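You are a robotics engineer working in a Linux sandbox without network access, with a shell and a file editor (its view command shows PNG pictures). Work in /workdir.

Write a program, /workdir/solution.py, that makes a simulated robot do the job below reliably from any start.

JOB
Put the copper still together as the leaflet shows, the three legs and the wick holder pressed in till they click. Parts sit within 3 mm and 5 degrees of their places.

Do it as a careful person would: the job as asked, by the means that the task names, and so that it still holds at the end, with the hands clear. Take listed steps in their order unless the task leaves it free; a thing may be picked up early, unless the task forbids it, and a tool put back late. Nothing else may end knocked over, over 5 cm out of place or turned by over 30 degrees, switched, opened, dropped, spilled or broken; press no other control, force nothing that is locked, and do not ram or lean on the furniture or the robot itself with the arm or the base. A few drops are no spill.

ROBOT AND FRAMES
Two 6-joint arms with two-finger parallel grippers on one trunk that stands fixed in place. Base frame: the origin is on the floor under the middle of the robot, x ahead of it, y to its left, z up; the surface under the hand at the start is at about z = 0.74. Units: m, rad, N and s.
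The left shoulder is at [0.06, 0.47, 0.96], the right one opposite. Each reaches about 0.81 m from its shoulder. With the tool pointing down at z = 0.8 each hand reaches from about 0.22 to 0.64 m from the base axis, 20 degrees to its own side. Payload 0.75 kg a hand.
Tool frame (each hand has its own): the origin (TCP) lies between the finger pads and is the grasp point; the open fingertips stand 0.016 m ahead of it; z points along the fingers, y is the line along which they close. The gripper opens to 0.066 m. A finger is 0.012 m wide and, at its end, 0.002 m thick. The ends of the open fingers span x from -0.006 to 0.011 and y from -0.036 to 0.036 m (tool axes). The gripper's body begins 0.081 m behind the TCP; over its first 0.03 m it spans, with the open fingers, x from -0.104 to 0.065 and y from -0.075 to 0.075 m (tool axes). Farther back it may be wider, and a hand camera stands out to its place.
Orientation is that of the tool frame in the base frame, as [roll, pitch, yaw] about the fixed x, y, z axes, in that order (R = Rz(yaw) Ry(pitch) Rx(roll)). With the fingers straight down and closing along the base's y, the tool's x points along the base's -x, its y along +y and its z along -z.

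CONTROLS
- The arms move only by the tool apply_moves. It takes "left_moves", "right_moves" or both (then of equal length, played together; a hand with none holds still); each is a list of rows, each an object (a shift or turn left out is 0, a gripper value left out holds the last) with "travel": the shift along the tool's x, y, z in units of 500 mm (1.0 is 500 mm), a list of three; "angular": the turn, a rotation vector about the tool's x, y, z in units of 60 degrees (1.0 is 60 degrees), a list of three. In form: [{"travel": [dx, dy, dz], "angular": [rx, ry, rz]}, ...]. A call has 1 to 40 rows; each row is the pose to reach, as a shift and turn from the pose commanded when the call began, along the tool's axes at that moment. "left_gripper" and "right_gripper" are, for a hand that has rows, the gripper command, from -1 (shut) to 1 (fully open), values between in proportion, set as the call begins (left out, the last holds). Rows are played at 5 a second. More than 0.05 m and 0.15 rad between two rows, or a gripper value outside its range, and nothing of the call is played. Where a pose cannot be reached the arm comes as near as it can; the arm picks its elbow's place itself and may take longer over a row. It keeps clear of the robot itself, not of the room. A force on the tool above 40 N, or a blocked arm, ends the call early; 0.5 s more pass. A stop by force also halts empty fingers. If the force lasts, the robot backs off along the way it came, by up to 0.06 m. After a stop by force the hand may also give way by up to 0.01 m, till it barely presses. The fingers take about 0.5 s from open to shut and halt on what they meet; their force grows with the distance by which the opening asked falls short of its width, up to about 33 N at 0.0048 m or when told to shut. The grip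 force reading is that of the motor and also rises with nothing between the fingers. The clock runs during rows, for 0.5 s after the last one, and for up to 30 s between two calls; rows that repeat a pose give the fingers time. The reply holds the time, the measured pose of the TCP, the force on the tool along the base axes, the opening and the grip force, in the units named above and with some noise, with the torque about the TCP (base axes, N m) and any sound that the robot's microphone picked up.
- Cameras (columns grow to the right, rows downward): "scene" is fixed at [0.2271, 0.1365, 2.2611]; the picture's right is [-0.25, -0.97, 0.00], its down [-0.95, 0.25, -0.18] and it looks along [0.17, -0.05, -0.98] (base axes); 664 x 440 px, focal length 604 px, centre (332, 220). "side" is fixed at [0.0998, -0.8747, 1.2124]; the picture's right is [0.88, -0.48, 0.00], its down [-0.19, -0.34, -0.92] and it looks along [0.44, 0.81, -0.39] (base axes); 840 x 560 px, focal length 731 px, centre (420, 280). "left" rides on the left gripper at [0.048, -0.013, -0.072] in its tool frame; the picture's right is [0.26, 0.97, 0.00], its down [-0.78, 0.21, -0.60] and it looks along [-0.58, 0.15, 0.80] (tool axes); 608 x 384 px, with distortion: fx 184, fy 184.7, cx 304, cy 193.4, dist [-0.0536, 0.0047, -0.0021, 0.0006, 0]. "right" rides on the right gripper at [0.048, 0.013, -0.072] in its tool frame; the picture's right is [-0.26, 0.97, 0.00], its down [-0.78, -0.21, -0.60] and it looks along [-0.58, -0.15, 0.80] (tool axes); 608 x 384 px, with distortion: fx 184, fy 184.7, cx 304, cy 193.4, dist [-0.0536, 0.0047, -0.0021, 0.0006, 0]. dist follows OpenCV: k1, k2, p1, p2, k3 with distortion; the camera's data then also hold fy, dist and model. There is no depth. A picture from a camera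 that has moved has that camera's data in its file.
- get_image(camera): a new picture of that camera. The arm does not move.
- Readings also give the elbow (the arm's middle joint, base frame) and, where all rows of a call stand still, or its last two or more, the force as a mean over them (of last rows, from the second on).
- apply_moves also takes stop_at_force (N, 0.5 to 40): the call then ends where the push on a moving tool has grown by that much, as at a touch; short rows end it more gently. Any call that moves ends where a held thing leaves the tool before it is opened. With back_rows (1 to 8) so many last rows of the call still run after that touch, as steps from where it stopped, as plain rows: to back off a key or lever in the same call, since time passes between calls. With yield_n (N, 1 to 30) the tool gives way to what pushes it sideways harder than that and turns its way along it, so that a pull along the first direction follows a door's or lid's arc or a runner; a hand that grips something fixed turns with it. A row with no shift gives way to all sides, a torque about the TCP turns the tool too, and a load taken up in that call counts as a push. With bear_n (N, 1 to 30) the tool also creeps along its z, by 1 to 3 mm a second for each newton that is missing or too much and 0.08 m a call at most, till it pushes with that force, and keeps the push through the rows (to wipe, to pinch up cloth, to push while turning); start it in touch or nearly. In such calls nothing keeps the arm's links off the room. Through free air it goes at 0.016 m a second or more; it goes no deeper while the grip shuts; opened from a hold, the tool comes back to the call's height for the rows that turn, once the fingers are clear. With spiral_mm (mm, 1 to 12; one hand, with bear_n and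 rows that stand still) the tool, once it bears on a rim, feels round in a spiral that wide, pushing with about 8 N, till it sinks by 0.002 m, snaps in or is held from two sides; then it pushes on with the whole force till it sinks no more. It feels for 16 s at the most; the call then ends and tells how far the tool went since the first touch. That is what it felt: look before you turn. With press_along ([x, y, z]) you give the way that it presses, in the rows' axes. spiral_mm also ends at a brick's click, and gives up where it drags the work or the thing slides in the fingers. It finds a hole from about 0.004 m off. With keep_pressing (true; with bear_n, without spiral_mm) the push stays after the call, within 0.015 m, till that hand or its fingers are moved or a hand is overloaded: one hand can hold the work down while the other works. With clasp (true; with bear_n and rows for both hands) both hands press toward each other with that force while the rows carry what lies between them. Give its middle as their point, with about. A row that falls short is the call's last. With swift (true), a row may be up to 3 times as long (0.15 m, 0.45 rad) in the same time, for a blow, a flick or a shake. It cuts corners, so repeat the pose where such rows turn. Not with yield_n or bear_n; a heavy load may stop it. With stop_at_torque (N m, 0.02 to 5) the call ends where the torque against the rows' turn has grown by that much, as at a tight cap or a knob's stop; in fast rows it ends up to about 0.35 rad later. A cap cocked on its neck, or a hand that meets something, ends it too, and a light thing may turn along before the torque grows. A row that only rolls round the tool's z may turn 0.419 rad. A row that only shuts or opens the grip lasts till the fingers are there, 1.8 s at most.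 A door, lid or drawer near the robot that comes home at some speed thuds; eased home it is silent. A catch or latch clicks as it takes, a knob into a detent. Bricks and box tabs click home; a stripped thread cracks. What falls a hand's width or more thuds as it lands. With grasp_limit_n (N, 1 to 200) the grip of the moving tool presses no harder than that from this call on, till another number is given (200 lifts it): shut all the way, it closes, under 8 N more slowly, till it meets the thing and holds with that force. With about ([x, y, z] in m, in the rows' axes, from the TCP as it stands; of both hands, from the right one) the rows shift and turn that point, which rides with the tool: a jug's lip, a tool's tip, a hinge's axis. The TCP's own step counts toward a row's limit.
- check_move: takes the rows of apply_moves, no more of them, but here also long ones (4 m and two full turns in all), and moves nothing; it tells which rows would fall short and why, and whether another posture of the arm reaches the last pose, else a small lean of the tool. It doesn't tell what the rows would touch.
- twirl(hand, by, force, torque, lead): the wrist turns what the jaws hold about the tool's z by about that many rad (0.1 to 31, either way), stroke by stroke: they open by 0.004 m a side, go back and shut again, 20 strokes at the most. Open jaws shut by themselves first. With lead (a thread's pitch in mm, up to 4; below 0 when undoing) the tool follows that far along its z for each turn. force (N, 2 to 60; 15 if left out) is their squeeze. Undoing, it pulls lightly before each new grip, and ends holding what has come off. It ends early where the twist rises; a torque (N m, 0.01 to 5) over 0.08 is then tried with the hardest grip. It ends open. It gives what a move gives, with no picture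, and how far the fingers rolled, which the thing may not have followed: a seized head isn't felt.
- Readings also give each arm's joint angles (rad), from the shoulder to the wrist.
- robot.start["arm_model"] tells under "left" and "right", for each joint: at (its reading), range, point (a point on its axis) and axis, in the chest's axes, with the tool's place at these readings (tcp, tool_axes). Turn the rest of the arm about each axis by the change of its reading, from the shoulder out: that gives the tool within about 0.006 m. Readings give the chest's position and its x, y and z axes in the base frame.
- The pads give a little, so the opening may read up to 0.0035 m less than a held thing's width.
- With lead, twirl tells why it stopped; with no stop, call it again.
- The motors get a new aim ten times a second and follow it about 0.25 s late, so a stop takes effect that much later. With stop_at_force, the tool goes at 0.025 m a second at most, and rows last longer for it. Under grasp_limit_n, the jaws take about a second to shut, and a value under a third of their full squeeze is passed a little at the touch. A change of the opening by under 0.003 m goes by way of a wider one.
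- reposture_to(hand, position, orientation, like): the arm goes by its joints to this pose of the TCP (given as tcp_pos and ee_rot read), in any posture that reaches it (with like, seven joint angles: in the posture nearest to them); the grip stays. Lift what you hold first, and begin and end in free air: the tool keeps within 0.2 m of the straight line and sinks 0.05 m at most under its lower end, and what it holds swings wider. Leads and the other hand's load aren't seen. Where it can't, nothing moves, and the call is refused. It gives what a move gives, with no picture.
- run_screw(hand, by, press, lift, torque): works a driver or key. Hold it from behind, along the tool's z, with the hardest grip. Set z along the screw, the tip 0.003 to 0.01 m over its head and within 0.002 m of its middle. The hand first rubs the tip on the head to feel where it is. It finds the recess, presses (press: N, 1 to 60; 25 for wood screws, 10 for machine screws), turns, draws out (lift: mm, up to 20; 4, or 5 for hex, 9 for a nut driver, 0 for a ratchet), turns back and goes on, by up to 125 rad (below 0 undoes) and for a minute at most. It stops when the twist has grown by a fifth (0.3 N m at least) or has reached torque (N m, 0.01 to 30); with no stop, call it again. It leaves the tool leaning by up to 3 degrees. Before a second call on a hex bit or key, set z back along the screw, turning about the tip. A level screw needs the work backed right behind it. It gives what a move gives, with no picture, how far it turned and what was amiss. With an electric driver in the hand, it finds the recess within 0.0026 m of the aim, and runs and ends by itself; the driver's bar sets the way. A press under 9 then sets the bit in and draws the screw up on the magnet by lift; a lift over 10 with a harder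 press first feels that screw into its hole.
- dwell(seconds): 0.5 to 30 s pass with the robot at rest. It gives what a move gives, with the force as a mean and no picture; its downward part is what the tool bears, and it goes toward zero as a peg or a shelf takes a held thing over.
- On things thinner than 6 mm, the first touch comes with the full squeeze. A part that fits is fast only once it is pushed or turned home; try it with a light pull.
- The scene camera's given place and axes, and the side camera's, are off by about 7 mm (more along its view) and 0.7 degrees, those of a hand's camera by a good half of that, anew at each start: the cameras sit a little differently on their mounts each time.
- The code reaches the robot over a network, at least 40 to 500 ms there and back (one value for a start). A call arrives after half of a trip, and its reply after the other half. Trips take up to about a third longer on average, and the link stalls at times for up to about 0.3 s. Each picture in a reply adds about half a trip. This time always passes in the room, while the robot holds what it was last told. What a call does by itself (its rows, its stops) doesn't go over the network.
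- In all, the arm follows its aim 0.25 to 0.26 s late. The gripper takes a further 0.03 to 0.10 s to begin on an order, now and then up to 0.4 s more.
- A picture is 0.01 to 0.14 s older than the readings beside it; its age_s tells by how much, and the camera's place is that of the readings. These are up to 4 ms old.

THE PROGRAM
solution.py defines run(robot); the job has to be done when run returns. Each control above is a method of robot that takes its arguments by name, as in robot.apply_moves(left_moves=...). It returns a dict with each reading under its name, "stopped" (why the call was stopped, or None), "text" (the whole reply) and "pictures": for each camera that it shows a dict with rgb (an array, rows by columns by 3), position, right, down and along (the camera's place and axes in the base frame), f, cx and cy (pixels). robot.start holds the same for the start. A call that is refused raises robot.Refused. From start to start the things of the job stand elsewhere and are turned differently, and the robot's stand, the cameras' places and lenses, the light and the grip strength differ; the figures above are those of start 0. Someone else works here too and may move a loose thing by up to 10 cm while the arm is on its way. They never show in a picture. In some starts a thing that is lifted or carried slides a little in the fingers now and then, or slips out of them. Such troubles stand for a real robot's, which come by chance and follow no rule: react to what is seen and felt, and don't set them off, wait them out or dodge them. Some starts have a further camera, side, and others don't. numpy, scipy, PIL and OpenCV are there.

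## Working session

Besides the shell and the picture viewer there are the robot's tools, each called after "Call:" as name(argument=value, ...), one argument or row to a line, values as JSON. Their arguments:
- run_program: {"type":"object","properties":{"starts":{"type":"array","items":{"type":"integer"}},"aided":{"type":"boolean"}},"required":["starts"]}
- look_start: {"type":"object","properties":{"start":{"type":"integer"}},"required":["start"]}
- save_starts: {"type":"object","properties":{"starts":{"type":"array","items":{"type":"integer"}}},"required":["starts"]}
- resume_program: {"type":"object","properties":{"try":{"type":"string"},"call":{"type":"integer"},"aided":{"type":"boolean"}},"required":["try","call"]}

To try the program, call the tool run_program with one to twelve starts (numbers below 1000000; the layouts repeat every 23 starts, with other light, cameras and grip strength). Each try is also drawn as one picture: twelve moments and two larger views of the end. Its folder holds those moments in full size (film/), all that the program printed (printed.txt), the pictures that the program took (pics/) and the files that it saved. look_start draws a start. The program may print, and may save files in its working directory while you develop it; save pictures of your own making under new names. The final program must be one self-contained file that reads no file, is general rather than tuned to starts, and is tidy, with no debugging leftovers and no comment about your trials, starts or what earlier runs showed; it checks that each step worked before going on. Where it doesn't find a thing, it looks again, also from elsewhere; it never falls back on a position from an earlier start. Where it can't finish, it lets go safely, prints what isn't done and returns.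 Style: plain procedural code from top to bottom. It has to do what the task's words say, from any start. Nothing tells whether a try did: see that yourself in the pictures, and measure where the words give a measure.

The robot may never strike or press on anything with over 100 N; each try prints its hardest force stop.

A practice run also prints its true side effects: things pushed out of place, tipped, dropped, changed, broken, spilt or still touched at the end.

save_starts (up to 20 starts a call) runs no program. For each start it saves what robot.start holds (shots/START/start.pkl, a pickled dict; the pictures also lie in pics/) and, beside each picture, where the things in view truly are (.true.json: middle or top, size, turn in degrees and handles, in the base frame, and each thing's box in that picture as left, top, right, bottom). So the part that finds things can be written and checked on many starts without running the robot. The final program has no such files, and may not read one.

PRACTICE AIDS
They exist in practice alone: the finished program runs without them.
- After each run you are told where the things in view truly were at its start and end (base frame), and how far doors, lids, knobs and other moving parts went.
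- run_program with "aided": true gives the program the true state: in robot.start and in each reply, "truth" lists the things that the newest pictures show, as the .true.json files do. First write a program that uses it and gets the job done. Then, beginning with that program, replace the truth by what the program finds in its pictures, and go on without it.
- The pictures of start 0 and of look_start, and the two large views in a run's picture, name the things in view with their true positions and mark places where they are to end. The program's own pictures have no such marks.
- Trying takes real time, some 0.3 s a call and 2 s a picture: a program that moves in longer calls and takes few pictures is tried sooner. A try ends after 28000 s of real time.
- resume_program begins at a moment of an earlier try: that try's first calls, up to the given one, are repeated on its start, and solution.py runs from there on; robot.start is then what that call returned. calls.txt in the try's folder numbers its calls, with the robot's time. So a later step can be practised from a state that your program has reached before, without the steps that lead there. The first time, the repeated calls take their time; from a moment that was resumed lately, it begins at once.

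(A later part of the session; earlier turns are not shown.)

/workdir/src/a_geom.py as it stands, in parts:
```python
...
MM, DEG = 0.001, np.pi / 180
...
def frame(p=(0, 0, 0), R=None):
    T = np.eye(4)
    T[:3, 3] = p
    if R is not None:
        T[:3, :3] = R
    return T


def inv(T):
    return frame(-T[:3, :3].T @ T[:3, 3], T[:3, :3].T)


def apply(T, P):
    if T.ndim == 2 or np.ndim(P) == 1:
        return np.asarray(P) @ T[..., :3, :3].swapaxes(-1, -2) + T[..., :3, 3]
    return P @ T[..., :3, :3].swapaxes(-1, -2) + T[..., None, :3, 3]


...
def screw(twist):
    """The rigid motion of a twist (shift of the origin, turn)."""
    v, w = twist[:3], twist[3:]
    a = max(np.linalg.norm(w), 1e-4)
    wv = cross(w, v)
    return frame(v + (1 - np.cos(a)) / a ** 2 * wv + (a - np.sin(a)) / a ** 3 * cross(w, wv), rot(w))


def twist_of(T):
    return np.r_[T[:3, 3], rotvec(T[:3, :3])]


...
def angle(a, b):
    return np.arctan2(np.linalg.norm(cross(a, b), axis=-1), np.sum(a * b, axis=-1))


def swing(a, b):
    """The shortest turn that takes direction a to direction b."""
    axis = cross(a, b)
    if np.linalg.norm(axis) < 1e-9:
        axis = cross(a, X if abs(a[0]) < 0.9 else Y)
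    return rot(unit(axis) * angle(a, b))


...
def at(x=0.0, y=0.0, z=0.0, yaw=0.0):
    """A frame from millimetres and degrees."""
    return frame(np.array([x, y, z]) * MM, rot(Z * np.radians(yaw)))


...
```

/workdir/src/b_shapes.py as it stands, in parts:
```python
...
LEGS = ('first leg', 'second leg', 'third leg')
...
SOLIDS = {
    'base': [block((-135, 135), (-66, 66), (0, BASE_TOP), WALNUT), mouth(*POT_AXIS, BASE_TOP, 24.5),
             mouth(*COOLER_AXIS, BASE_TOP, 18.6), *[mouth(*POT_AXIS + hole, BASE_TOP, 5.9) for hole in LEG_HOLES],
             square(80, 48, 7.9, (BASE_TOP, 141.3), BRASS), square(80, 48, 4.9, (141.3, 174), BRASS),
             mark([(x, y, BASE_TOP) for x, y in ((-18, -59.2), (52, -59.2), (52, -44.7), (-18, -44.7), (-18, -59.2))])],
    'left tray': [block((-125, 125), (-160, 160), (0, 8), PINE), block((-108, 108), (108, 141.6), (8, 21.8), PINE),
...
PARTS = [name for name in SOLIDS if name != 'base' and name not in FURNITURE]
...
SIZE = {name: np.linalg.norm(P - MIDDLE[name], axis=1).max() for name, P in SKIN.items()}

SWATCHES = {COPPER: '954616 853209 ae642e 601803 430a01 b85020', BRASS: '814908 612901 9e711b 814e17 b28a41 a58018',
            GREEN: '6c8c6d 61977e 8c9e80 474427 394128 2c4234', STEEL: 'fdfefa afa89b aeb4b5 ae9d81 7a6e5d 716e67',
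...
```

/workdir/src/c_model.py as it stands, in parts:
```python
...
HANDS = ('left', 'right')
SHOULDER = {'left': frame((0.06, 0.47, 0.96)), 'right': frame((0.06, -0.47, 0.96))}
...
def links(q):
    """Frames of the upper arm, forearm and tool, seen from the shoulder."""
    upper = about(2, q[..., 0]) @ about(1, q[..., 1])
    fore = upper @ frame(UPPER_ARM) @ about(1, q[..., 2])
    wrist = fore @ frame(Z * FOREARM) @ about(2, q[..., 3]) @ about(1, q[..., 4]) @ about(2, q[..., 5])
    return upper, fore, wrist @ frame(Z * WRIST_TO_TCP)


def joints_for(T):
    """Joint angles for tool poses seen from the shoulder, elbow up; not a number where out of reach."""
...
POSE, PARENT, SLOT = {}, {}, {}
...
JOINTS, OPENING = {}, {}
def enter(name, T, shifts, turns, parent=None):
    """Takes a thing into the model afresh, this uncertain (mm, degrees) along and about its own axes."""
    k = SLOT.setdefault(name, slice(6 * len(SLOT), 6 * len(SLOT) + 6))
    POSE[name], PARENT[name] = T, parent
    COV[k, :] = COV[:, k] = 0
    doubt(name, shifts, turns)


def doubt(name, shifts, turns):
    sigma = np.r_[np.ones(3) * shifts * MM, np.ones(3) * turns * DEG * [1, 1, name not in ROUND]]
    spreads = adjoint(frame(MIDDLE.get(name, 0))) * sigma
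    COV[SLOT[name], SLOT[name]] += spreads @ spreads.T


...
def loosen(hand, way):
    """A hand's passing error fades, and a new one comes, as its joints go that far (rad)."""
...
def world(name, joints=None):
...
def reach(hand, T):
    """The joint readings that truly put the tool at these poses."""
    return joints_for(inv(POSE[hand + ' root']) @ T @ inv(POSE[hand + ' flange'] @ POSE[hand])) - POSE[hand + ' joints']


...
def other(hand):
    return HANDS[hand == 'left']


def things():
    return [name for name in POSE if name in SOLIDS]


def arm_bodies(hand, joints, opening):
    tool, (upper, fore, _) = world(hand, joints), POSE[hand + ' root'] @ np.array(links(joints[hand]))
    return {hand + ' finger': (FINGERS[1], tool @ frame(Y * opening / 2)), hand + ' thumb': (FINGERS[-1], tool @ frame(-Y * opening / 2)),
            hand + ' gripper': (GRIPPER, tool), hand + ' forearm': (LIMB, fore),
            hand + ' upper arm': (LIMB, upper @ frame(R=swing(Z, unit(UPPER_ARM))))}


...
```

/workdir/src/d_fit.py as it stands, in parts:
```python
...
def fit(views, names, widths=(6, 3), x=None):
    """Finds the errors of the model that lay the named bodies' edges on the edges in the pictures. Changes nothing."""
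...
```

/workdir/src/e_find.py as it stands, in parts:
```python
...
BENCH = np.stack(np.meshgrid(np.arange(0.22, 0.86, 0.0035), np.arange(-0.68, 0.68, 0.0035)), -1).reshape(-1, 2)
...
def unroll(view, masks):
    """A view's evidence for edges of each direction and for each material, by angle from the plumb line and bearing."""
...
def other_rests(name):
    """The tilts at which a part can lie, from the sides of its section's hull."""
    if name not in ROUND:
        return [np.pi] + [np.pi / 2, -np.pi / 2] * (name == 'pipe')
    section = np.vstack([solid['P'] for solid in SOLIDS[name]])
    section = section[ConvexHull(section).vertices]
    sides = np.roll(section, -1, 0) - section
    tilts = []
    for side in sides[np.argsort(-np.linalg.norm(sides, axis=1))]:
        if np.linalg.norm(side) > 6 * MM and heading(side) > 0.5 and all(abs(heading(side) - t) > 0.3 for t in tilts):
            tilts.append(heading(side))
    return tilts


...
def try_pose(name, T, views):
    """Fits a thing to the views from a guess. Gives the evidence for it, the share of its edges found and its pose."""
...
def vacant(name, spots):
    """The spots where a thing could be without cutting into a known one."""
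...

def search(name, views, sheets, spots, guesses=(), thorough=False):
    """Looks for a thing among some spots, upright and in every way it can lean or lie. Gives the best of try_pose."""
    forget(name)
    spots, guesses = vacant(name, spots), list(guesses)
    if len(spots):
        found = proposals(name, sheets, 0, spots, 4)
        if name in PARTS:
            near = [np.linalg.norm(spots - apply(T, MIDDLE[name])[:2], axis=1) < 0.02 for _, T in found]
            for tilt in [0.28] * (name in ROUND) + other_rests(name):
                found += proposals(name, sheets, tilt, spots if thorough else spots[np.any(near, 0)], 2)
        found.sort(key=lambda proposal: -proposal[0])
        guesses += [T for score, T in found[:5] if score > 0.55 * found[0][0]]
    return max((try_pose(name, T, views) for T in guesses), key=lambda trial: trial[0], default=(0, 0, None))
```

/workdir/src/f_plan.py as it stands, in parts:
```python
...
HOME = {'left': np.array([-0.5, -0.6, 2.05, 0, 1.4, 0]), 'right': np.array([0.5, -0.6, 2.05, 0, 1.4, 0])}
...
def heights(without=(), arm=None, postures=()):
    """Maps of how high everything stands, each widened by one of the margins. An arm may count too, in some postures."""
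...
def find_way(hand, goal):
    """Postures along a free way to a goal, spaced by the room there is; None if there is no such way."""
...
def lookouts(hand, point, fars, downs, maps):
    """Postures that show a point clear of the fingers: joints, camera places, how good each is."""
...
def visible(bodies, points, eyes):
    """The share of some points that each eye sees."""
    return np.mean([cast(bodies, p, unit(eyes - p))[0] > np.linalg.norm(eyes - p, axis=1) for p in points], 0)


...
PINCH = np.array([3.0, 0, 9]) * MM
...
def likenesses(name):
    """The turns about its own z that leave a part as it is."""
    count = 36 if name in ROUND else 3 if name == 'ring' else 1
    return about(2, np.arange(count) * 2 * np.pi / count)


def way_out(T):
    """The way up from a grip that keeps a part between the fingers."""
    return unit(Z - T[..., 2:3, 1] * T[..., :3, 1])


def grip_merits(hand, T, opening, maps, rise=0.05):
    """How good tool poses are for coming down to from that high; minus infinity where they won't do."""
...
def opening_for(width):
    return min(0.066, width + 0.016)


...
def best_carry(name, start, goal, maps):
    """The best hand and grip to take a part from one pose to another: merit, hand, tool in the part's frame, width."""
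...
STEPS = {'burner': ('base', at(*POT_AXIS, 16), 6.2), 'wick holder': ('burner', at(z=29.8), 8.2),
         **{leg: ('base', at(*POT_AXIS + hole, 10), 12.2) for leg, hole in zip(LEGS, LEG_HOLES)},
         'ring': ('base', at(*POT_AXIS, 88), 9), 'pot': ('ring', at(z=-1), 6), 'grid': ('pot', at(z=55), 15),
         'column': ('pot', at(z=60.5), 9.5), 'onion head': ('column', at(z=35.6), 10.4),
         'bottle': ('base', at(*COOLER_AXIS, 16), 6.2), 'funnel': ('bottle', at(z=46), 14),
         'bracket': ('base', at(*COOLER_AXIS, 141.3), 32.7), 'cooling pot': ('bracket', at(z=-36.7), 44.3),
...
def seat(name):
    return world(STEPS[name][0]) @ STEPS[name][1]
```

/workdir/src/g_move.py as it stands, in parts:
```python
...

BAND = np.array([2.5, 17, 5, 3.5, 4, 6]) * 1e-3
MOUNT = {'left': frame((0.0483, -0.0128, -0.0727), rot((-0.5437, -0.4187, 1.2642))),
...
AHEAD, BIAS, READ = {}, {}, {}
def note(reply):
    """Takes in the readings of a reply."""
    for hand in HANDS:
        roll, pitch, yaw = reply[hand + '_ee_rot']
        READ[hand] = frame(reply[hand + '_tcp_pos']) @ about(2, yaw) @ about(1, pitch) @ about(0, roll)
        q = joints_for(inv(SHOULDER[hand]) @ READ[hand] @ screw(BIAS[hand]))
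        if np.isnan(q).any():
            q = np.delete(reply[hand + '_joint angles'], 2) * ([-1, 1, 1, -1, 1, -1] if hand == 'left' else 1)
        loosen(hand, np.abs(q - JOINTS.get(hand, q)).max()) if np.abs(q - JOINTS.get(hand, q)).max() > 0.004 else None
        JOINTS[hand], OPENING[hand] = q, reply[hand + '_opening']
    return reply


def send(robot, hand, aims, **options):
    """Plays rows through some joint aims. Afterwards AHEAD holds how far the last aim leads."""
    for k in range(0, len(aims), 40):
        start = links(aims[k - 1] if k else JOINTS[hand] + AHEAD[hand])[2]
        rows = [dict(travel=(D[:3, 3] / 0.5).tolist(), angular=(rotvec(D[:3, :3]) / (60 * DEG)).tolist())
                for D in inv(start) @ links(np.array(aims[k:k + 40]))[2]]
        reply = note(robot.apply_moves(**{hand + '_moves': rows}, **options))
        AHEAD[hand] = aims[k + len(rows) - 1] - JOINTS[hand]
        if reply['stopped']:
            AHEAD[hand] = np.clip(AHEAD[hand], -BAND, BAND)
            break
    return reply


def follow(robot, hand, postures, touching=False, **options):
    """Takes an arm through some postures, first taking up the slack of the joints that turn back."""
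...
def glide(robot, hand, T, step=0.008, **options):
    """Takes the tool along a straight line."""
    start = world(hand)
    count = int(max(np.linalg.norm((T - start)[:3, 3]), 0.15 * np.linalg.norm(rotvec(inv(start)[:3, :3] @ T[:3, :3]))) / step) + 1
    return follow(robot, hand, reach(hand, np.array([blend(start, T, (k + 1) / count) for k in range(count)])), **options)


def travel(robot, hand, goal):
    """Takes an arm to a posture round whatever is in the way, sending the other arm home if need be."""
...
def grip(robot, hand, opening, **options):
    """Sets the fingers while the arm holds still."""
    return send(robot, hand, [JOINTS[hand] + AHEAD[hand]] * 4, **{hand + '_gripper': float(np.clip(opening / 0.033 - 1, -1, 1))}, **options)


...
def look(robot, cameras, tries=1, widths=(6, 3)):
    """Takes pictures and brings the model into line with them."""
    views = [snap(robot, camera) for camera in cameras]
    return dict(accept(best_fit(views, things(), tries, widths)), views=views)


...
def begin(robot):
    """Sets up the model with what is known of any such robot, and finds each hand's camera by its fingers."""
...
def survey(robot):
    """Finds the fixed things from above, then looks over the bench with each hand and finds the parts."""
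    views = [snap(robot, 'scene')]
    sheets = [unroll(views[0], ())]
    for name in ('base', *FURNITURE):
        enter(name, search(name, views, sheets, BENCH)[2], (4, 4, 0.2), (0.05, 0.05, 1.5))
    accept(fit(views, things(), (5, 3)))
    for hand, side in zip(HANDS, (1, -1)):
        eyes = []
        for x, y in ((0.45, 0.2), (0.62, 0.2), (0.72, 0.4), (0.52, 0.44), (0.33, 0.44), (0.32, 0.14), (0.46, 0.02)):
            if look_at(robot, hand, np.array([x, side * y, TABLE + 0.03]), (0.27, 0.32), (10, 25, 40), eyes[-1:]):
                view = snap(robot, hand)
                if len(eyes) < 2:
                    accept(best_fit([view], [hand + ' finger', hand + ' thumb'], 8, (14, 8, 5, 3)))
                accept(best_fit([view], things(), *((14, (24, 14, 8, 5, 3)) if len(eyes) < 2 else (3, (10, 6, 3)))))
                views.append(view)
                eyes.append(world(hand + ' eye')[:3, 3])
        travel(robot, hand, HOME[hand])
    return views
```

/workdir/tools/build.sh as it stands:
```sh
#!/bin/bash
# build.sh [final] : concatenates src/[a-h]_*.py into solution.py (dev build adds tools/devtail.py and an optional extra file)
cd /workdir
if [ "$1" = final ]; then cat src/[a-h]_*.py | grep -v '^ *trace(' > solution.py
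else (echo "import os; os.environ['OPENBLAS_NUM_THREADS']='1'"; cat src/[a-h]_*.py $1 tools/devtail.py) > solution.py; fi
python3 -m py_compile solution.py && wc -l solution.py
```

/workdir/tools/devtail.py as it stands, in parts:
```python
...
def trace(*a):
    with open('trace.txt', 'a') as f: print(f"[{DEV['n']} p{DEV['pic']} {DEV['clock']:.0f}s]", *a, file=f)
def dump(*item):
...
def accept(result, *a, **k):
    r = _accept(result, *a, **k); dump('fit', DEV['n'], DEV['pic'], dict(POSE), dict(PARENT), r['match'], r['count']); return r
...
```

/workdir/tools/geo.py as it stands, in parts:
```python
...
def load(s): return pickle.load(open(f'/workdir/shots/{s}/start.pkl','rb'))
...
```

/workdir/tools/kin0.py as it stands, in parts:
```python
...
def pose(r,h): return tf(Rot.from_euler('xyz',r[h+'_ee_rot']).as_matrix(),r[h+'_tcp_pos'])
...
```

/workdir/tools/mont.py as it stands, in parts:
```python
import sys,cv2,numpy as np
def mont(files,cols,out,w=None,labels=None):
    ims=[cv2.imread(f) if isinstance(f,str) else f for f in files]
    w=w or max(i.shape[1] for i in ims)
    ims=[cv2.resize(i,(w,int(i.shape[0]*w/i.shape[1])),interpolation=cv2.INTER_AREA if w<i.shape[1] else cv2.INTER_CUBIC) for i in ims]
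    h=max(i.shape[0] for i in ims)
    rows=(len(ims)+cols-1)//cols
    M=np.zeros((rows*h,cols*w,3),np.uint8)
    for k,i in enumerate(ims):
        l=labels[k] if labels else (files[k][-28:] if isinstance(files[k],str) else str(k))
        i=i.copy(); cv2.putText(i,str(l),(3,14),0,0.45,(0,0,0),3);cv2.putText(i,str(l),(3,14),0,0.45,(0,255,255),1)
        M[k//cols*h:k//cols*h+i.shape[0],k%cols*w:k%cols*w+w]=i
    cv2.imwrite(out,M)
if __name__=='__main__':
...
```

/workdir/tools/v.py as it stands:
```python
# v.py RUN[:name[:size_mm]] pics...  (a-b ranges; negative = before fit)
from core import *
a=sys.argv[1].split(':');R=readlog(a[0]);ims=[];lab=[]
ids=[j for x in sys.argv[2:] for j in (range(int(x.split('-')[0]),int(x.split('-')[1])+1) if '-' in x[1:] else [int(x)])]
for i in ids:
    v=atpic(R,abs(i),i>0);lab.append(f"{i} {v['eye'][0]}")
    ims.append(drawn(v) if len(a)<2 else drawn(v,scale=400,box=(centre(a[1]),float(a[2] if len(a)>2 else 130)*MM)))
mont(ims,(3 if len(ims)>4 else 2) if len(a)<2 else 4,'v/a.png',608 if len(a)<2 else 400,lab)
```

```bash
cd /workdir; export OPENBLAS_NUM_THREADS=1
cat > tools/t9.py <<'E'
from core import *
from scipy.optimize import least_squares
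def P(r,h): return frame(r[h+'_tcp_pos'],Rotation.from_euler('xyz',r[h+'_ee_rot']).as_matrix())
S=[]
for run,s in (('009_start6',6),('009_start8',8),('009_start34',34),('008_start27',27),('006_start24',24),('006_start2',2)):
    L=pickle.load(open(f'runs/{run}/log.pkl','rb'));r0=load(s)
    for h in HANDS:
        M=[(l['cmd'],P(l['r'],h)) for l in L if l['kind']=='move' and l['h']==h]
        if len(M)>5: S.append((run,h,P(r0,h),np.array([a for a,_ in M]),np.array([b for _,b in M])))
def feats(q):
    u,f,t=links(q);e=np.array([np.cos(q[:,0]),np.sin(q[:,0]),0*q[:,0]]).T;w=apply(f,Z*0.3)
    return np.sum(f[:,:3,3]*e,1),np.sum(w*e,1),np.sum(t[:,:3,3]*e,1)
D=[]
for run,h,M0,C,M in S:
    C0=frame(M0[:3,3],np.diag([-1.,1,-1]));qm=joints_for(inv(SHOULDER[h])@M);qc=joints_for(inv(SHOULDER[h])@C0@inv(M0)@C)
    d=np.diff(np.vstack([joints_for(inv(SHOULDER[h])@M0),qm]),axis=0);ok=np.isfinite(qm+qc+d).all(1)&(qm[:,4]>0.3)&(np.abs(qc-qm).max(1)<0.1)
    print(run,h,ok.sum(),np.median((qc-qm)[ok],0)*1000,(qc-qm)[ok].std(0)*1000)
    D.append((qm[ok],(qc-qm)[ok],d[ok],np.full(ok.sum(),len(D))))
q,lag,d,g=(np.concatenate(a) for a in zip(*D));xe,xw,xt=feats(q)
for j in range(6):
    k=np.abs(d[:,j])>0.03;s=np.sign(d[:,j]);big=np.minimum(np.abs(d[:,j]),1)
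    for nm,F in (('basic',[s*0+1,s]),('full',[s*0+1,xe,xw,xt,s,s*xe,s*xw,s*big])):
        A=np.array(F).T[k];c=np.linalg.lstsq(A,lag[k,j],rcond=None)[0];print(j,nm,k.sum(),c*1000,'res',round((lag[k,j]-A@c).std()*1000,1))
E
python3 tools/t9.py
```

```text
009_start6 left 49 [  0.22 -11.73   9.7    1.49 -14.45  -0.7 ] [ 3.83 11.97 10.27  6.11  6.87  7.02]
009_start6 right 46 [  3.4    5.6    1.61  -6.03 -15.43   3.45] [ 4.09 19.9  12.34 19.91 10.42 20.66]
009_start8 left 50 [ -0.74  -8.93   9.63   1.97 -16.55  -3.24] [ 3.64 13.76  9.04  6.12  5.38  7.04]
009_start8 right 46 [  1.08   3.5    6.45  -5.51 -18.6    2.6 ] [ 3.24 14.34 15.09 19.05 14.54 18.56]
009_start34 left 50 [ -1.4   -4.9   10.49   4.01 -16.1   -2.19] [ 3.59 11.89  9.34  4.7   5.5   6.11]
009_start34 right 46 [ -0.76   2.37   2.73  -0.27 -11.58  -2.14] [ 5.09 14.89 11.12 11.81 10.66 12.66]
008_start27 left 133 [ -0.29  -5.13  -0.24   4.46 -13.97  -3.28] [ 1.94 11.11  3.62  3.37  4.69  4.49]
006_start24 left 69 [  0.02   0.39   9.35   2.39 -29.74  -2.17] [ 4.85 27.35 13.18 28.88 10.54 36.36]
006_start24 right 79 [  1.56  -0.6    2.59   6.65 -23.65  -1.37] [ 5.08 21.56 15.25 28.47  9.38 31.92]
006_start2 left 46 [  1.94   8.43  25.94  -6.55 -44.73   7.11] [ 3.69 26.95 19.54 30.93 30.94 41.71]
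006_start2 right 72 [ -0.17 -10.81   9.74  -1.29 -23.22   7.26] [ 3.74 22.65 13.45 21.45  7.33 22.96]
0 basic 298 [0.35 1.71] res 4.4
0 full 298 [  3.6    9.76  -6.59  -4.02  12.59  51.72 -42.45   0.36] res 4.3
1 basic 435 [-3.91 13.31] res 16.9
1 full 435 [  75.25  154.88 -240.61   -9.02    3.84   -1.2    27.04    7.94] res 11.8
2 basic 460 [9.97 2.79] res 14.5
2 full 460 [ -4.75 -35.53 123.93 -69.11   4.2   -6.34  -3.26   4.2 ] res 13.9
3 basic 346 [-0.28  6.85] res 24.6
3 full 346 [   2.54    4.5    87.56  -85.13   76.91  339.45 -299.05   14.63] res 21.7
4 basic 445 [-23.42   0.01] res 17.1
4 full 445 [ -48.75 -113.1    14.18   74.67  -27.35 -107.49  102.73    0.61] res 16.7
5 basic 397 [0.19 7.89] res 27.0
5 full 397 [  -4.61   -8.45  -68.81   75.6    92.22  398.89 -360.52   14.92] res 24.0
```

```bash
cd /workdir; export OPENBLAS_NUM_THREADS=1
python3 - <<'E'
s=open('src/g_move.py').read()
s=s.replace("BAND = np.array([2.5, 17, 5, 3.5, 4, 6]) * 1e-3","BAND, SAG = np.array([2.5, 16, 5, 3.5, 4, 6]) * 1e-3, np.array([0, 10, 2, 0, 4, 0]) * 1e-3")
s=s.replace("start = links(aims[k - 1] if k else JOINTS[hand] + AHEAD[hand])[2]","start = links((aims[k - 1] if k else JOINTS[hand] + AHEAD[hand]) - SAG)[2]")
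s=s.replace("links(np.array(aims[k:k + 40]))[2]]","links(aims[k:k + 40] - SAG)[2]]")
s=s.replace("""        loosen(hand, np.abs(q - JOINTS.get(hand, q)).max()) if np.abs(q - JOINTS.get(hand, q)).max() > 0.004 else None
""","""        if np.abs(q - JOINTS.get(hand, q)).max() > 0.005:
            loosen(hand, np.abs(q - JOINTS[hand]).max())
""")
s=s.replace("AHEAD[hand]] * 4,","AHEAD[hand]] * 2,")
s=s.replace("(0.27, 0.32), (10, 25, 40), eyes[-1:])","(0.3, 0.34), (5, 18, 32), eyes[-1:])")
s=s.replace("(0.45, 0.2), (0.62, 0.2), (0.72, 0.4), (0.52, 0.44), (0.33, 0.44), (0.32, 0.14), (0.46, 0.02)","(0.45, 0.2), (0.6, 0.16), (0.68, 0.38), (0.52, 0.42), (0.34, 0.42), (0.34, 0.14), (0.46, 0.02)")
s=s.replace("""        travel(robot, hand, HOME[hand])
    return views
""","""        travel(robot, hand, HOME[hand])
    sheets += [unroll(view, ('leaflet',)) for view in views[1:]]
    for name in sorted(PARTS, key=lambda part: (part not in HOLDERS, -SIZE[part])):
        recognise(name, views, sheets, BENCH, [world(tray) @ T for tray, T in HOLDERS.get(name, ())])
""")
open('src/g_move.py','w').write(s)
s=open('src/e_find.py').read()
s=s.replace("return [np.pi] + [np.pi / 2, -np.pi / 2] * (name == 'pipe')","return {'bracket': [np.pi], 'pipe': [np.pi / 2, -np.pi / 2]}.get(name, [])")
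s=s.replace("def search(name, views, sheets, spots, guesses=(), thorough=False):","def search(name, views, sheets, spots, thorough=False):")
s=s.replace("spots, guesses = vacant(name, spots), list(guesses)","spots, guesses = vacant(name, spots), []")
s+='''

def recognise(name, views, sheets, spots, guesses=()):
    """Takes a thing into the model where the views show it, trying some guesses first. Gives the likeliest pose."""
    best = max((try_pose(name, T, views) for T in guesses), key=lambda trial: trial[0], default=(0, 0, None))
    for thorough in (False, True):
        if best[0] < 20 or best[1] < 0.4:
            best = max(best, search(name, views, sheets, spots, thorough), key=lambda trial: trial[0])
    trace('recognise', name, round(best[0]), round(best[1], 2))
    if best[0] > 8 and best[1] > 0.3:
        enter(name, best[2], *((2, 3) if name in PARTS else ((3, 3, 0.2), (0.05, 0.05, 1))))
        accept(fit(views, [name], (3,)))
    return best[2]
'''
open('src/e_find.py','w').write(s)
s=open('src/b_shapes.py').read()
s=s.replace("SWATCHES = {","""HOLDERS = {'ring': [('left tray', at(-56, -90, 16.5, yaw)) for yaw in range(0, 120, 15)], 'pipe': [('right tray', at(0.7, 130, 11.7))],
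           **{leg: [('left tray', at(x, 125, 9.6))] for leg, x in zip(LEGS, (-5, -47, -89))}}
SWATCHES = {""")
open('src/b_shapes.py','w').write(s)
E
cat > src/h_job.py <<'E'


# ---------------------------------------------------------------- taking and placing

def squared(T):
    """A pose set upright if it is nearly so."""
    return T if angle(T[:3, 2], Z) > 4 * DEG else frame(T[:3, 3], swing(T[:3, 2], Z) @ T[:3, :3])


def pick(robot, hand, name, G, width):
    """Takes a part with the tool at G in the part's frame, and lifts it."""
    def above(rise):
        T = squared(world(name)) @ G
        T[:3, 3] = apply(world(name), apply(G, PINCH)) - T[:3, :3] @ PINCH + rise * way_out(T)
        return T

    if OPENING[hand] < 0.06:
        grip(robot, hand, 0.066)
    if not travel(robot, hand, reach(hand, above(0.05))):
        return False
    doubt(name, 1, 1)
    for rise in (0.024, 0.0):
        r = look(robot, [hand])
        trace('pick', name, r['match'].get(name), twist_of(inv(above(0)) @ world(hand)) * 1000)
        glide(robot, hand, above(rise), **({hand + '_gripper': opening_for(width) / 0.033 - 1} if rise else {}))
    for _ in range(3):
        r = look(robot, [hand])
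        trace('pick', name, r['match'].get(name), twist_of(inv(above(0)) @ world(hand)) * 1000)
        if np.linalg.norm(apply(world(hand), PINCH) - apply(above(0), PINCH)) < 1.3 * MM:
            break
        glide(robot, hand, above(0))
    slip = twist_of(frame(-PINCH) @ inv(world(hand)) @ above(0) @ frame(PINCH)) * [1, 0, 1, 0, 1, 0]
    reply = grip(robot, hand, 0)
    enter(name, frame(PINCH) @ screw(slip) @ frame(-PINCH) @ inv(G), 1, 2, hand)
    T0 = POSE[name]
    r = look(robot, [hand])
    trace('shut', OPENING[hand] * 1000, reply[hand + '_grip_force'], r['match'].get(name), twist_of(frame(-PINCH) @ POSE[name] @ inv(T0) @ frame(PINCH)) * 1000)
    glide(robot, hand, frame(Z * 0.05) @ world(hand))
    doubt(name, 0.5, 1.5)
    r = look(robot, [hand])
    trace('lifted', OPENING[hand] * 1000, r['match'].get(name), twist_of(frame(-PINCH) @ POSE[name] @ inv(T0) @ frame(PINCH)) * 1000)
    return abs(OPENING[hand] - width) < 0.006


def watch(robot, name, point, postures):
    """Brings the free hand where it sees a point from the side while the other works there in some postures."""
    hand = PARENT[name]
    free = other(hand)
    q, eyes, merit = lookouts(free, point, (0.16, 0.2, 0.25, 0.32), (45, 58, 70), heights((), hand, [JOINTS[hand], *postures]))
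    if len(q):
        bodies = [(SOLIDS[thing], world(thing)) for thing in things() if thing not in (name, STEPS[name][0])]
        bodies += arm_bodies(hand, {hand: postures[0]}, OPENING[hand]).values()
        own = world(hand + ' eye', {hand: postures[0]})[:3, 3]
        merit += 5 * visible(bodies, point + 0.012 * np.array([Z, 2 * Z, X + Z, Z - X, Y + Z, Z - Y]), eyes)
        merit += 2 * np.sin(angle(eyes - point, own - point)) - 14 * np.linalg.norm(eyes - point, axis=1)
    for k in np.argsort(-merit)[:3]:
        way = find_way(free, q[k])
        if way is not None:
            return not follow(robot, free, way)['stopped']
    return False


def place(robot, hand, name):
    depth, width = STEPS[name][2] * MM, OPENING[hand]
    turns = likenesses(name)
    merit = grip_merits(hand, squared(seat(name)) @ turns @ inv(POSE[name]), opening_for(width), heights(), depth + 0.025)
    if not np.isfinite(merit.max()):
        return False
    turn = turns[merit.argmax()]

    def above(gap):
        return frame(Z * (depth + gap)) @ squared(seat(name)) @ turn @ inv(POSE[name])

    def off():
        return twist_of(inv(squared(seat(name)) @ turn) @ world(name))

    postures = reach(hand, np.array([above(0.004), above(0.025), above(-depth)]))
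    cameras = [hand] + [other(hand)] * watch(robot, name, seat(name)[:3, 3] + Z * depth, postures)
    if not travel(robot, hand, postures[1]):
        return False
    doubt(name, 0.5, 1)
    for gap in (0.012, 0.004):
        r = look(robot, cameras)
        trace('hover', r['match'].get(name), off() * 1000)
        glide(robot, hand, above(gap))
    for _ in range(4):
        r = look(robot, cameras)
        trace('aim', r['match'].get(name), off() * 1000)
        if np.linalg.norm(off()[:2]) < 0.5 * MM:
            break
        glide(robot, hand, above(off()[2] - depth - 0.001))
    for _ in range(12):
        height = off()[2]
        step = min(height + 0.003, 0.009)
        reply = glide(robot, hand, above(height - step - depth), 0.003, touching=True)
        trace('down', off() * 1000, AHEAD[hand] * 1000, reply[hand + '_wrist_force'])
        if height - off()[2] < step - 0.002:
            break
    doubt(name, 1, 1.5)
    doubt('base', (0.5, 0.5, 0), (0, 0, 0.2))
    r = look(robot, cameras)
    trace('stuck', r['match'].get(name), off() * 1000)
    if name in LEGS or name == 'wick holder':
        for force in (6, 12, 20, 30):
            reply = send(robot, hand, [JOINTS[hand] + AHEAD[hand]] * 8, bear_n=force, press_along=(-world(hand)[2, :3]).tolist())
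            AHEAD[hand] = np.clip(AHEAD[hand], -BAND, BAND)
            trace('press', force, off() * 1000, reply[hand + '_wrist_force'])
            if 'click' in reply['text']:
                break
        doubt(name, 1, 1.5)
        doubt('base', (0.5, 0.5, 0), (0, 0, 0.2))
        r = look(robot, cameras)
        trace('pressed', r['match'].get(name), off() * 1000)
    follow(robot, hand, [JOINTS[hand]])
    enter(name, inv(world('base')) @ world(name), 1.5, 2, 'base')
    grip(robot, hand, opening_for(width))
    trace('open', twist_of(inv(above(-depth)) @ world(hand)) if False else '')
    glide(robot, hand, frame(Z * 0.05) @ world(hand))
    r = look(robot, cameras, 4)
    trace('PLACED', name, r['match'].get(name), off() * 1000, twist_of(inv(world('base')) @ world(name))[:3] * 1000)
    return abs(off()[2]) < 0.008


def run(robot):
    begin(robot)
    survey(robot)
    for name in STEPS:
        merit, hand, G, width = best_carry(name, squared(world(name)), seat(name), heights([name]))
        trace('STEP', name, hand, merit)
        if hand is None or not pick(robot, hand, name, G, width) or not place(robot, hand, name):
            print('failed', name)
            break
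E
python3 - <<'E'
s=open('/workdir/src/h_job.py').read()
s=s.replace("    trace('open', twist_of(inv(above(-depth)) @ world(hand)) if False else '')\n","")
open('/workdir/src/h_job.py','w').write(s)
s=open('/workdir/tools/devtail.py').read()
s=s.replace("""]", *a, file=f)""","""]", *[round(x, 2) if isinstance(x, float) else x for x in a], file=f)""")
open('/workdir/tools/devtail.py','w').write(s)
E
tools/build.sh
```

```text
1502 solution.py
```

Call:
run_program(
  starts=[21,3],
  aided=true,
)

```text
start 21: the program ran to its end; ended at 169 s after 71 calls; force stops 0; side effects: none; picture: runs/011_start21/film.png
truly, at the start (base frame, m): still base middle [0.399, 0.002, 0.827], turned -7.0 degrees; spirit burner middle [0.439, 0.259, 0.767], turned -138.0 degrees; pot ring middle [0.317, 0.312, 0.759], turned -91.0 degrees; copper pot middle [0.326, 0.186, 0.783], turned 82.0 degrees; herb grid middle [0.444, 0.163, 0.761], turned -52.0 degrees; herb column middle [0.701, 0.387, 0.763], turned -65.0 degrees; onion head middle [0.471, -0.296, 0.774], turned -68.0 degrees; catch bottle middle [0.281, -0.117, 0.77], turned -98.0 degrees; porcelain funnel middle [0.543, -0.132, 0.758], turned 147.0 degrees; cooler bracket middle [0.384, -0.491, 0.755], turned 116.0 degrees; cooling pot middle [0.354, -0.142, 0.779], turned 180.0 degrees; cooling coil middle [0.316, -0.311, 0.792], turned 99.0 degrees; swan neck pipe middle [0.541, -0.3, 0.787], turned -89.0 degrees; thermometer middle [0.594, 0.242, 0.751], turned 127.0 degrees; wick holder middle [0.346, 0.458, 0.754], turned 24.0 degrees; stand leg middle [0.532, 0.341, 0.793], turned -91.0 degrees
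truly, at the end (base frame, m): still base middle [0.399, 0.002, 0.827], turned -7.0 degrees; spirit burner middle [0.333, 0.005, 0.777], turned -164.0 degrees; pot ring middle [0.317, 0.312, 0.759], turned -91.0 degrees; copper pot middle [0.326, 0.186, 0.783], turned 82.0 degrees; herb grid middle [0.444, 0.163, 0.761], turned -52.0 degrees; herb column middle [0.701, 0.387, 0.763], turned -65.0 degrees; onion head middle [0.471, -0.296, 0.774], turned -68.0 degrees; catch bottle middle [0.281, -0.117, 0.77], turned -98.0 degrees; porcelain funnel middle [0.543, -0.132, 0.758], turned 147.0 degrees; cooler bracket middle [0.384, -0.491, 0.755], turned 116.0 degrees; cooling pot middle [0.354, -0.142, 0.779], turned 180.0 degrees; cooling coil middle [0.316, -0.311, 0.792], turned 99.0 degrees; swan neck pipe middle [0.541, -0.3, 0.787], turned -89.0 degrees; thermometer middle [0.594, 0.242, 0.751], turned 127.0 degrees; wick holder middle [0.346, 0.458, 0.754], turned 24.0 degrees; stand leg middle [0.532, 0.341, 0.793], turned -91.0 degrees
Traceback (most recent call last):
  File "solution.py", line 1499, in run
    try: _run(Spy(robot))
         ~~~~^^^^^^^^^^^^
  File "solution.py", line 1458, in run
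    merit, hand, G, width = best_carry(name, squared(world(name)), seat(name), heights([name]))
                                                     ~~~~~^^^^^^
  File "solution.py", line 474, in world
    T = POSE[name]
        ~~~~^^^^^^
KeyError: 'wick holder'

calls 71 pics 36 cpu 76 wall 167 mem 356

start 3: the program ran to its end; ended at 167 s after 64 calls; force stops 0; side effects: none; picture: runs/011_start3/film.png
truly, at the start (base frame, m): still base middle [0.482, 0.042, 0.827], turned -89.0 degrees; spirit burner middle [0.698, 0.476, 0.759], turned -173.0 degrees; pot ring middle [0.375, 0.412, 0.759], turned -90.0 degrees; copper pot middle [0.335, 0.045, 0.775], turned 122.0 degrees; herb grid middle [0.356, 0.169, 0.753], turned -63.0 degrees; herb column middle [0.499, 0.222, 0.77], turned 93.0 degrees; onion head middle [0.454, -0.446, 0.766], turned -154.0 degrees; catch bottle middle [0.481, -0.142, 0.778], turned 113.0 degrees; porcelain funnel middle [0.415, -0.266, 0.766], turned 126.0 degrees; cooler bracket middle [0.275, -0.147, 0.759], turned -179.0 degrees; cooling pot middle [0.672, -0.252, 0.779], turned 8.0 degrees; cooling coil middle [0.338, -0.255, 0.792], turned -129.0 degrees; swan neck pipe middle [0.595, -0.255, 0.787], turned -90.0 degrees; thermometer middle [0.295, 0.315, 0.751], turned -29.0 degrees; wick holder middle [0.665, 0.407, 0.754], turned 146.0 degrees; stand leg middle [0.59, 0.445, 0.793], turned -90.0 degrees
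truly, at the end (base frame, m): still base middle [0.482, 0.042, 0.827], turned -89.0 degrees; spirit burner middle [0.477, 0.107, 0.777], turned 168.0 degrees; pot ring middle [0.375, 0.412, 0.759], turned -90.0 degrees; copper pot middle [0.335, 0.045, 0.775], turned 122.0 degrees; herb grid middle [0.356, 0.169, 0.753], turned -63.0 degrees; herb column middle [0.499, 0.222, 0.77], turned 93.0 degrees; onion head middle [0.454, -0.446, 0.766], turned -154.0 degrees; catch bottle middle [0.481, -0.142, 0.778], turned 113.0 degrees; porcelain funnel middle [0.415, -0.266, 0.766], turned 126.0 degrees; cooler bracket middle [0.275, -0.147, 0.759], turned -179.0 degrees; cooling pot middle [0.672, -0.252, 0.779], turned 8.0 degrees; cooling coil middle [0.338, -0.255, 0.792], turned -129.0 degrees; swan neck pipe middle [0.595, -0.255, 0.787], turned -90.0 degrees; thermometer middle [0.295, 0.315, 0.751], turned -29.0 degrees; wick holder middle [0.665, 0.407, 0.754], turned 146.0 degrees; stand leg middle [0.59, 0.445, 0.793], turned -90.0 degrees
Traceback (most recent call last):
  File "solution.py", line 1499, in run
    try: _run(Spy(robot))
         ~~~~^^^^^^^^^^^^
  File "solution.py", line 1458, in run
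    merit, hand, G, width = best_carry(name, squared(world(name)), seat(name), heights([name]))
                                                     ~~~~~^^^^^^
  File "solution.py", line 474, in world
    T = POSE[name]
        ~~~~^^^^^^
KeyError: 'wick holder'

calls 64 pics 32 cpu 65 wall 148 mem 312
```

```bash
cd /workdir; export OPENBLAS_NUM_THREADS=1; for s in 21 3; do grep recog runs/011_start$s/trace.txt | cut -d' ' -f5- | tr '\n' ';'; echo; grep -v recog runs/011_start$s/trace.txt | cut -c1-200; done; python3 tools/v.py 21:burner 16-23 26-33
```

```text
pipe 124 0.56;ring 92 0.69;first leg 64 0.61;second leg 47 0.6;third leg 33 0.61;bracket 134 0.69;coil 81 0.55;cooling pot 107 0.61;pot 91 0.64;column 78 0.55;onion head 92 0.67;bottle 58 0.57;burner 48 0.5;grid 63 0.56;funnel 48 0.55;thermometer 38 0.55;wick holder 0 0;
[33 p15 96s] STEP burner left -2.59
[35 p16 130s] pick burner 0.55 [  4.5  -3.4 -38.3   6.2  21.4   9.6]
[37 p17 131s] pick burner 0.59 [ -0.6   0.9 -25.3  -6.2   4.3  -1.2]
[39 p18 134s] pick burner 0.54 [-0.9 -0.8 -0.1  1.6  2.1  1.2]
[41 p19 135s] shut 47.0 23.5 0.52 [-0.1  0.2 -0.3 -3.1  2.2 -0. ]
[43 p20 138s] lifted 47.0 0.58 [-0.2  0.1 -0.4 -0.2 -4.3  0. ]
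[47 p22 148s] hover 0.47 [ 3.2 -0.7 28.9  0.3 -2.1 13.5]
[50 p24 150s] hover 0.51 [ 0.4  0.6 18.1  5.5  1.  -7.2]
[53 p26 152s] aim 0.54 [-0.2 -0.6 10.   1.7 -3.1  5.5]
[56 p28 154s] aim 0.5 [-1.2  0.9  7.4  5.3  4.1 -3.7]
[59 p30 156s] aim 0.52 [0.2 0.8 6.1 0.5 2.1 1.4]
[62 p32 158s] aim 0.52 [ 1.4 -0.   5.7 -1.9 -2.7  2.1]
[64 p32 162s] down [-0.6 -0.2  0.8 -3.9  1.  10. ] [ 1.8 24.7  1.5  0.6 -8.1  1.7] [-2.0, 1.7, 6.9]
[66 p34 162s] stuck 0.5 [-0.8 -0.5  0.8 -3.   4.   9.1]
[71 p36 168s] PLACED burner 0.55 [-1.2 -0.5  0.7  1.6 11.5 11.2] [-66.3  -4.1  16.7]
pipe 136 0.59;ring 132 0.7;first leg 30 0.52;second leg 35 0.52;third leg 40 0.58;bracket 102 0.65;coil 78 0.52;cooling pot 133 0.57;pot 119 0.58;column 112 0.55;onion head 86 0.59;bottle 109 0.56;burner 24 0.43;grid 49 0.6;funnel 40 0.6;thermometer 24 0.5;wick holder 0 0;
[33 p15 95s] STEP burner left -3.9
[35 p16 131s] pick burner 0.53 [-10.   -1.1 -32.1   3.7  26.5  10.1]
[37 p17 133s] pick burner 0.54 [ -6.3  -1.1 -20.9   1.4  10.1  -1.6]
[39 p18 134s] pick burner 0.53 [ 0.3 -0.7 -0.6  3.  -6.8 -0.7]
[41 p19 136s] shut 46.7 22.7 0.52 [-0.5  0.1 -0.8 -6.3 -6.1  2.3]
[43 p20 139s] lifted 46.7 0.58 [-0.5  0.  -0.9 -3.1 -7.7  1.2]
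[47 p22 150s] hover 0.46 [ 0.8  2.8 34.5 15.7 -6.  -5.2]
[50 p24 153s] hover 0.52 [-1.6 -0.  17.9 -0.6  4.3 -0.3]
[53 p26 155s] aim 0.52 [ 1.2  1.  10.8  3.1 -4.1  7.3]
[56 p28 157s] aim 0.51 [-0.  -0.3  9.   1.8  0.  -4.8]
[57 p28 160s] down [ 0.3 -0.9  4.9 -5.  -1.6  5.1] [  2.9  25.7   5.1  -0.2 -10.5  -2. ] [-4.4, 3.1, 7.8]
[59 p30 160s] stuck 0.47 [-0.2 -0.7  5.1 -4.6  2.9  4.2]
[64 p32 166s] PLACED burner 0.55 [-1.  -0.1  1.3  1.8  8.5  7.8] [-65.2  -4.9  17.3]
```

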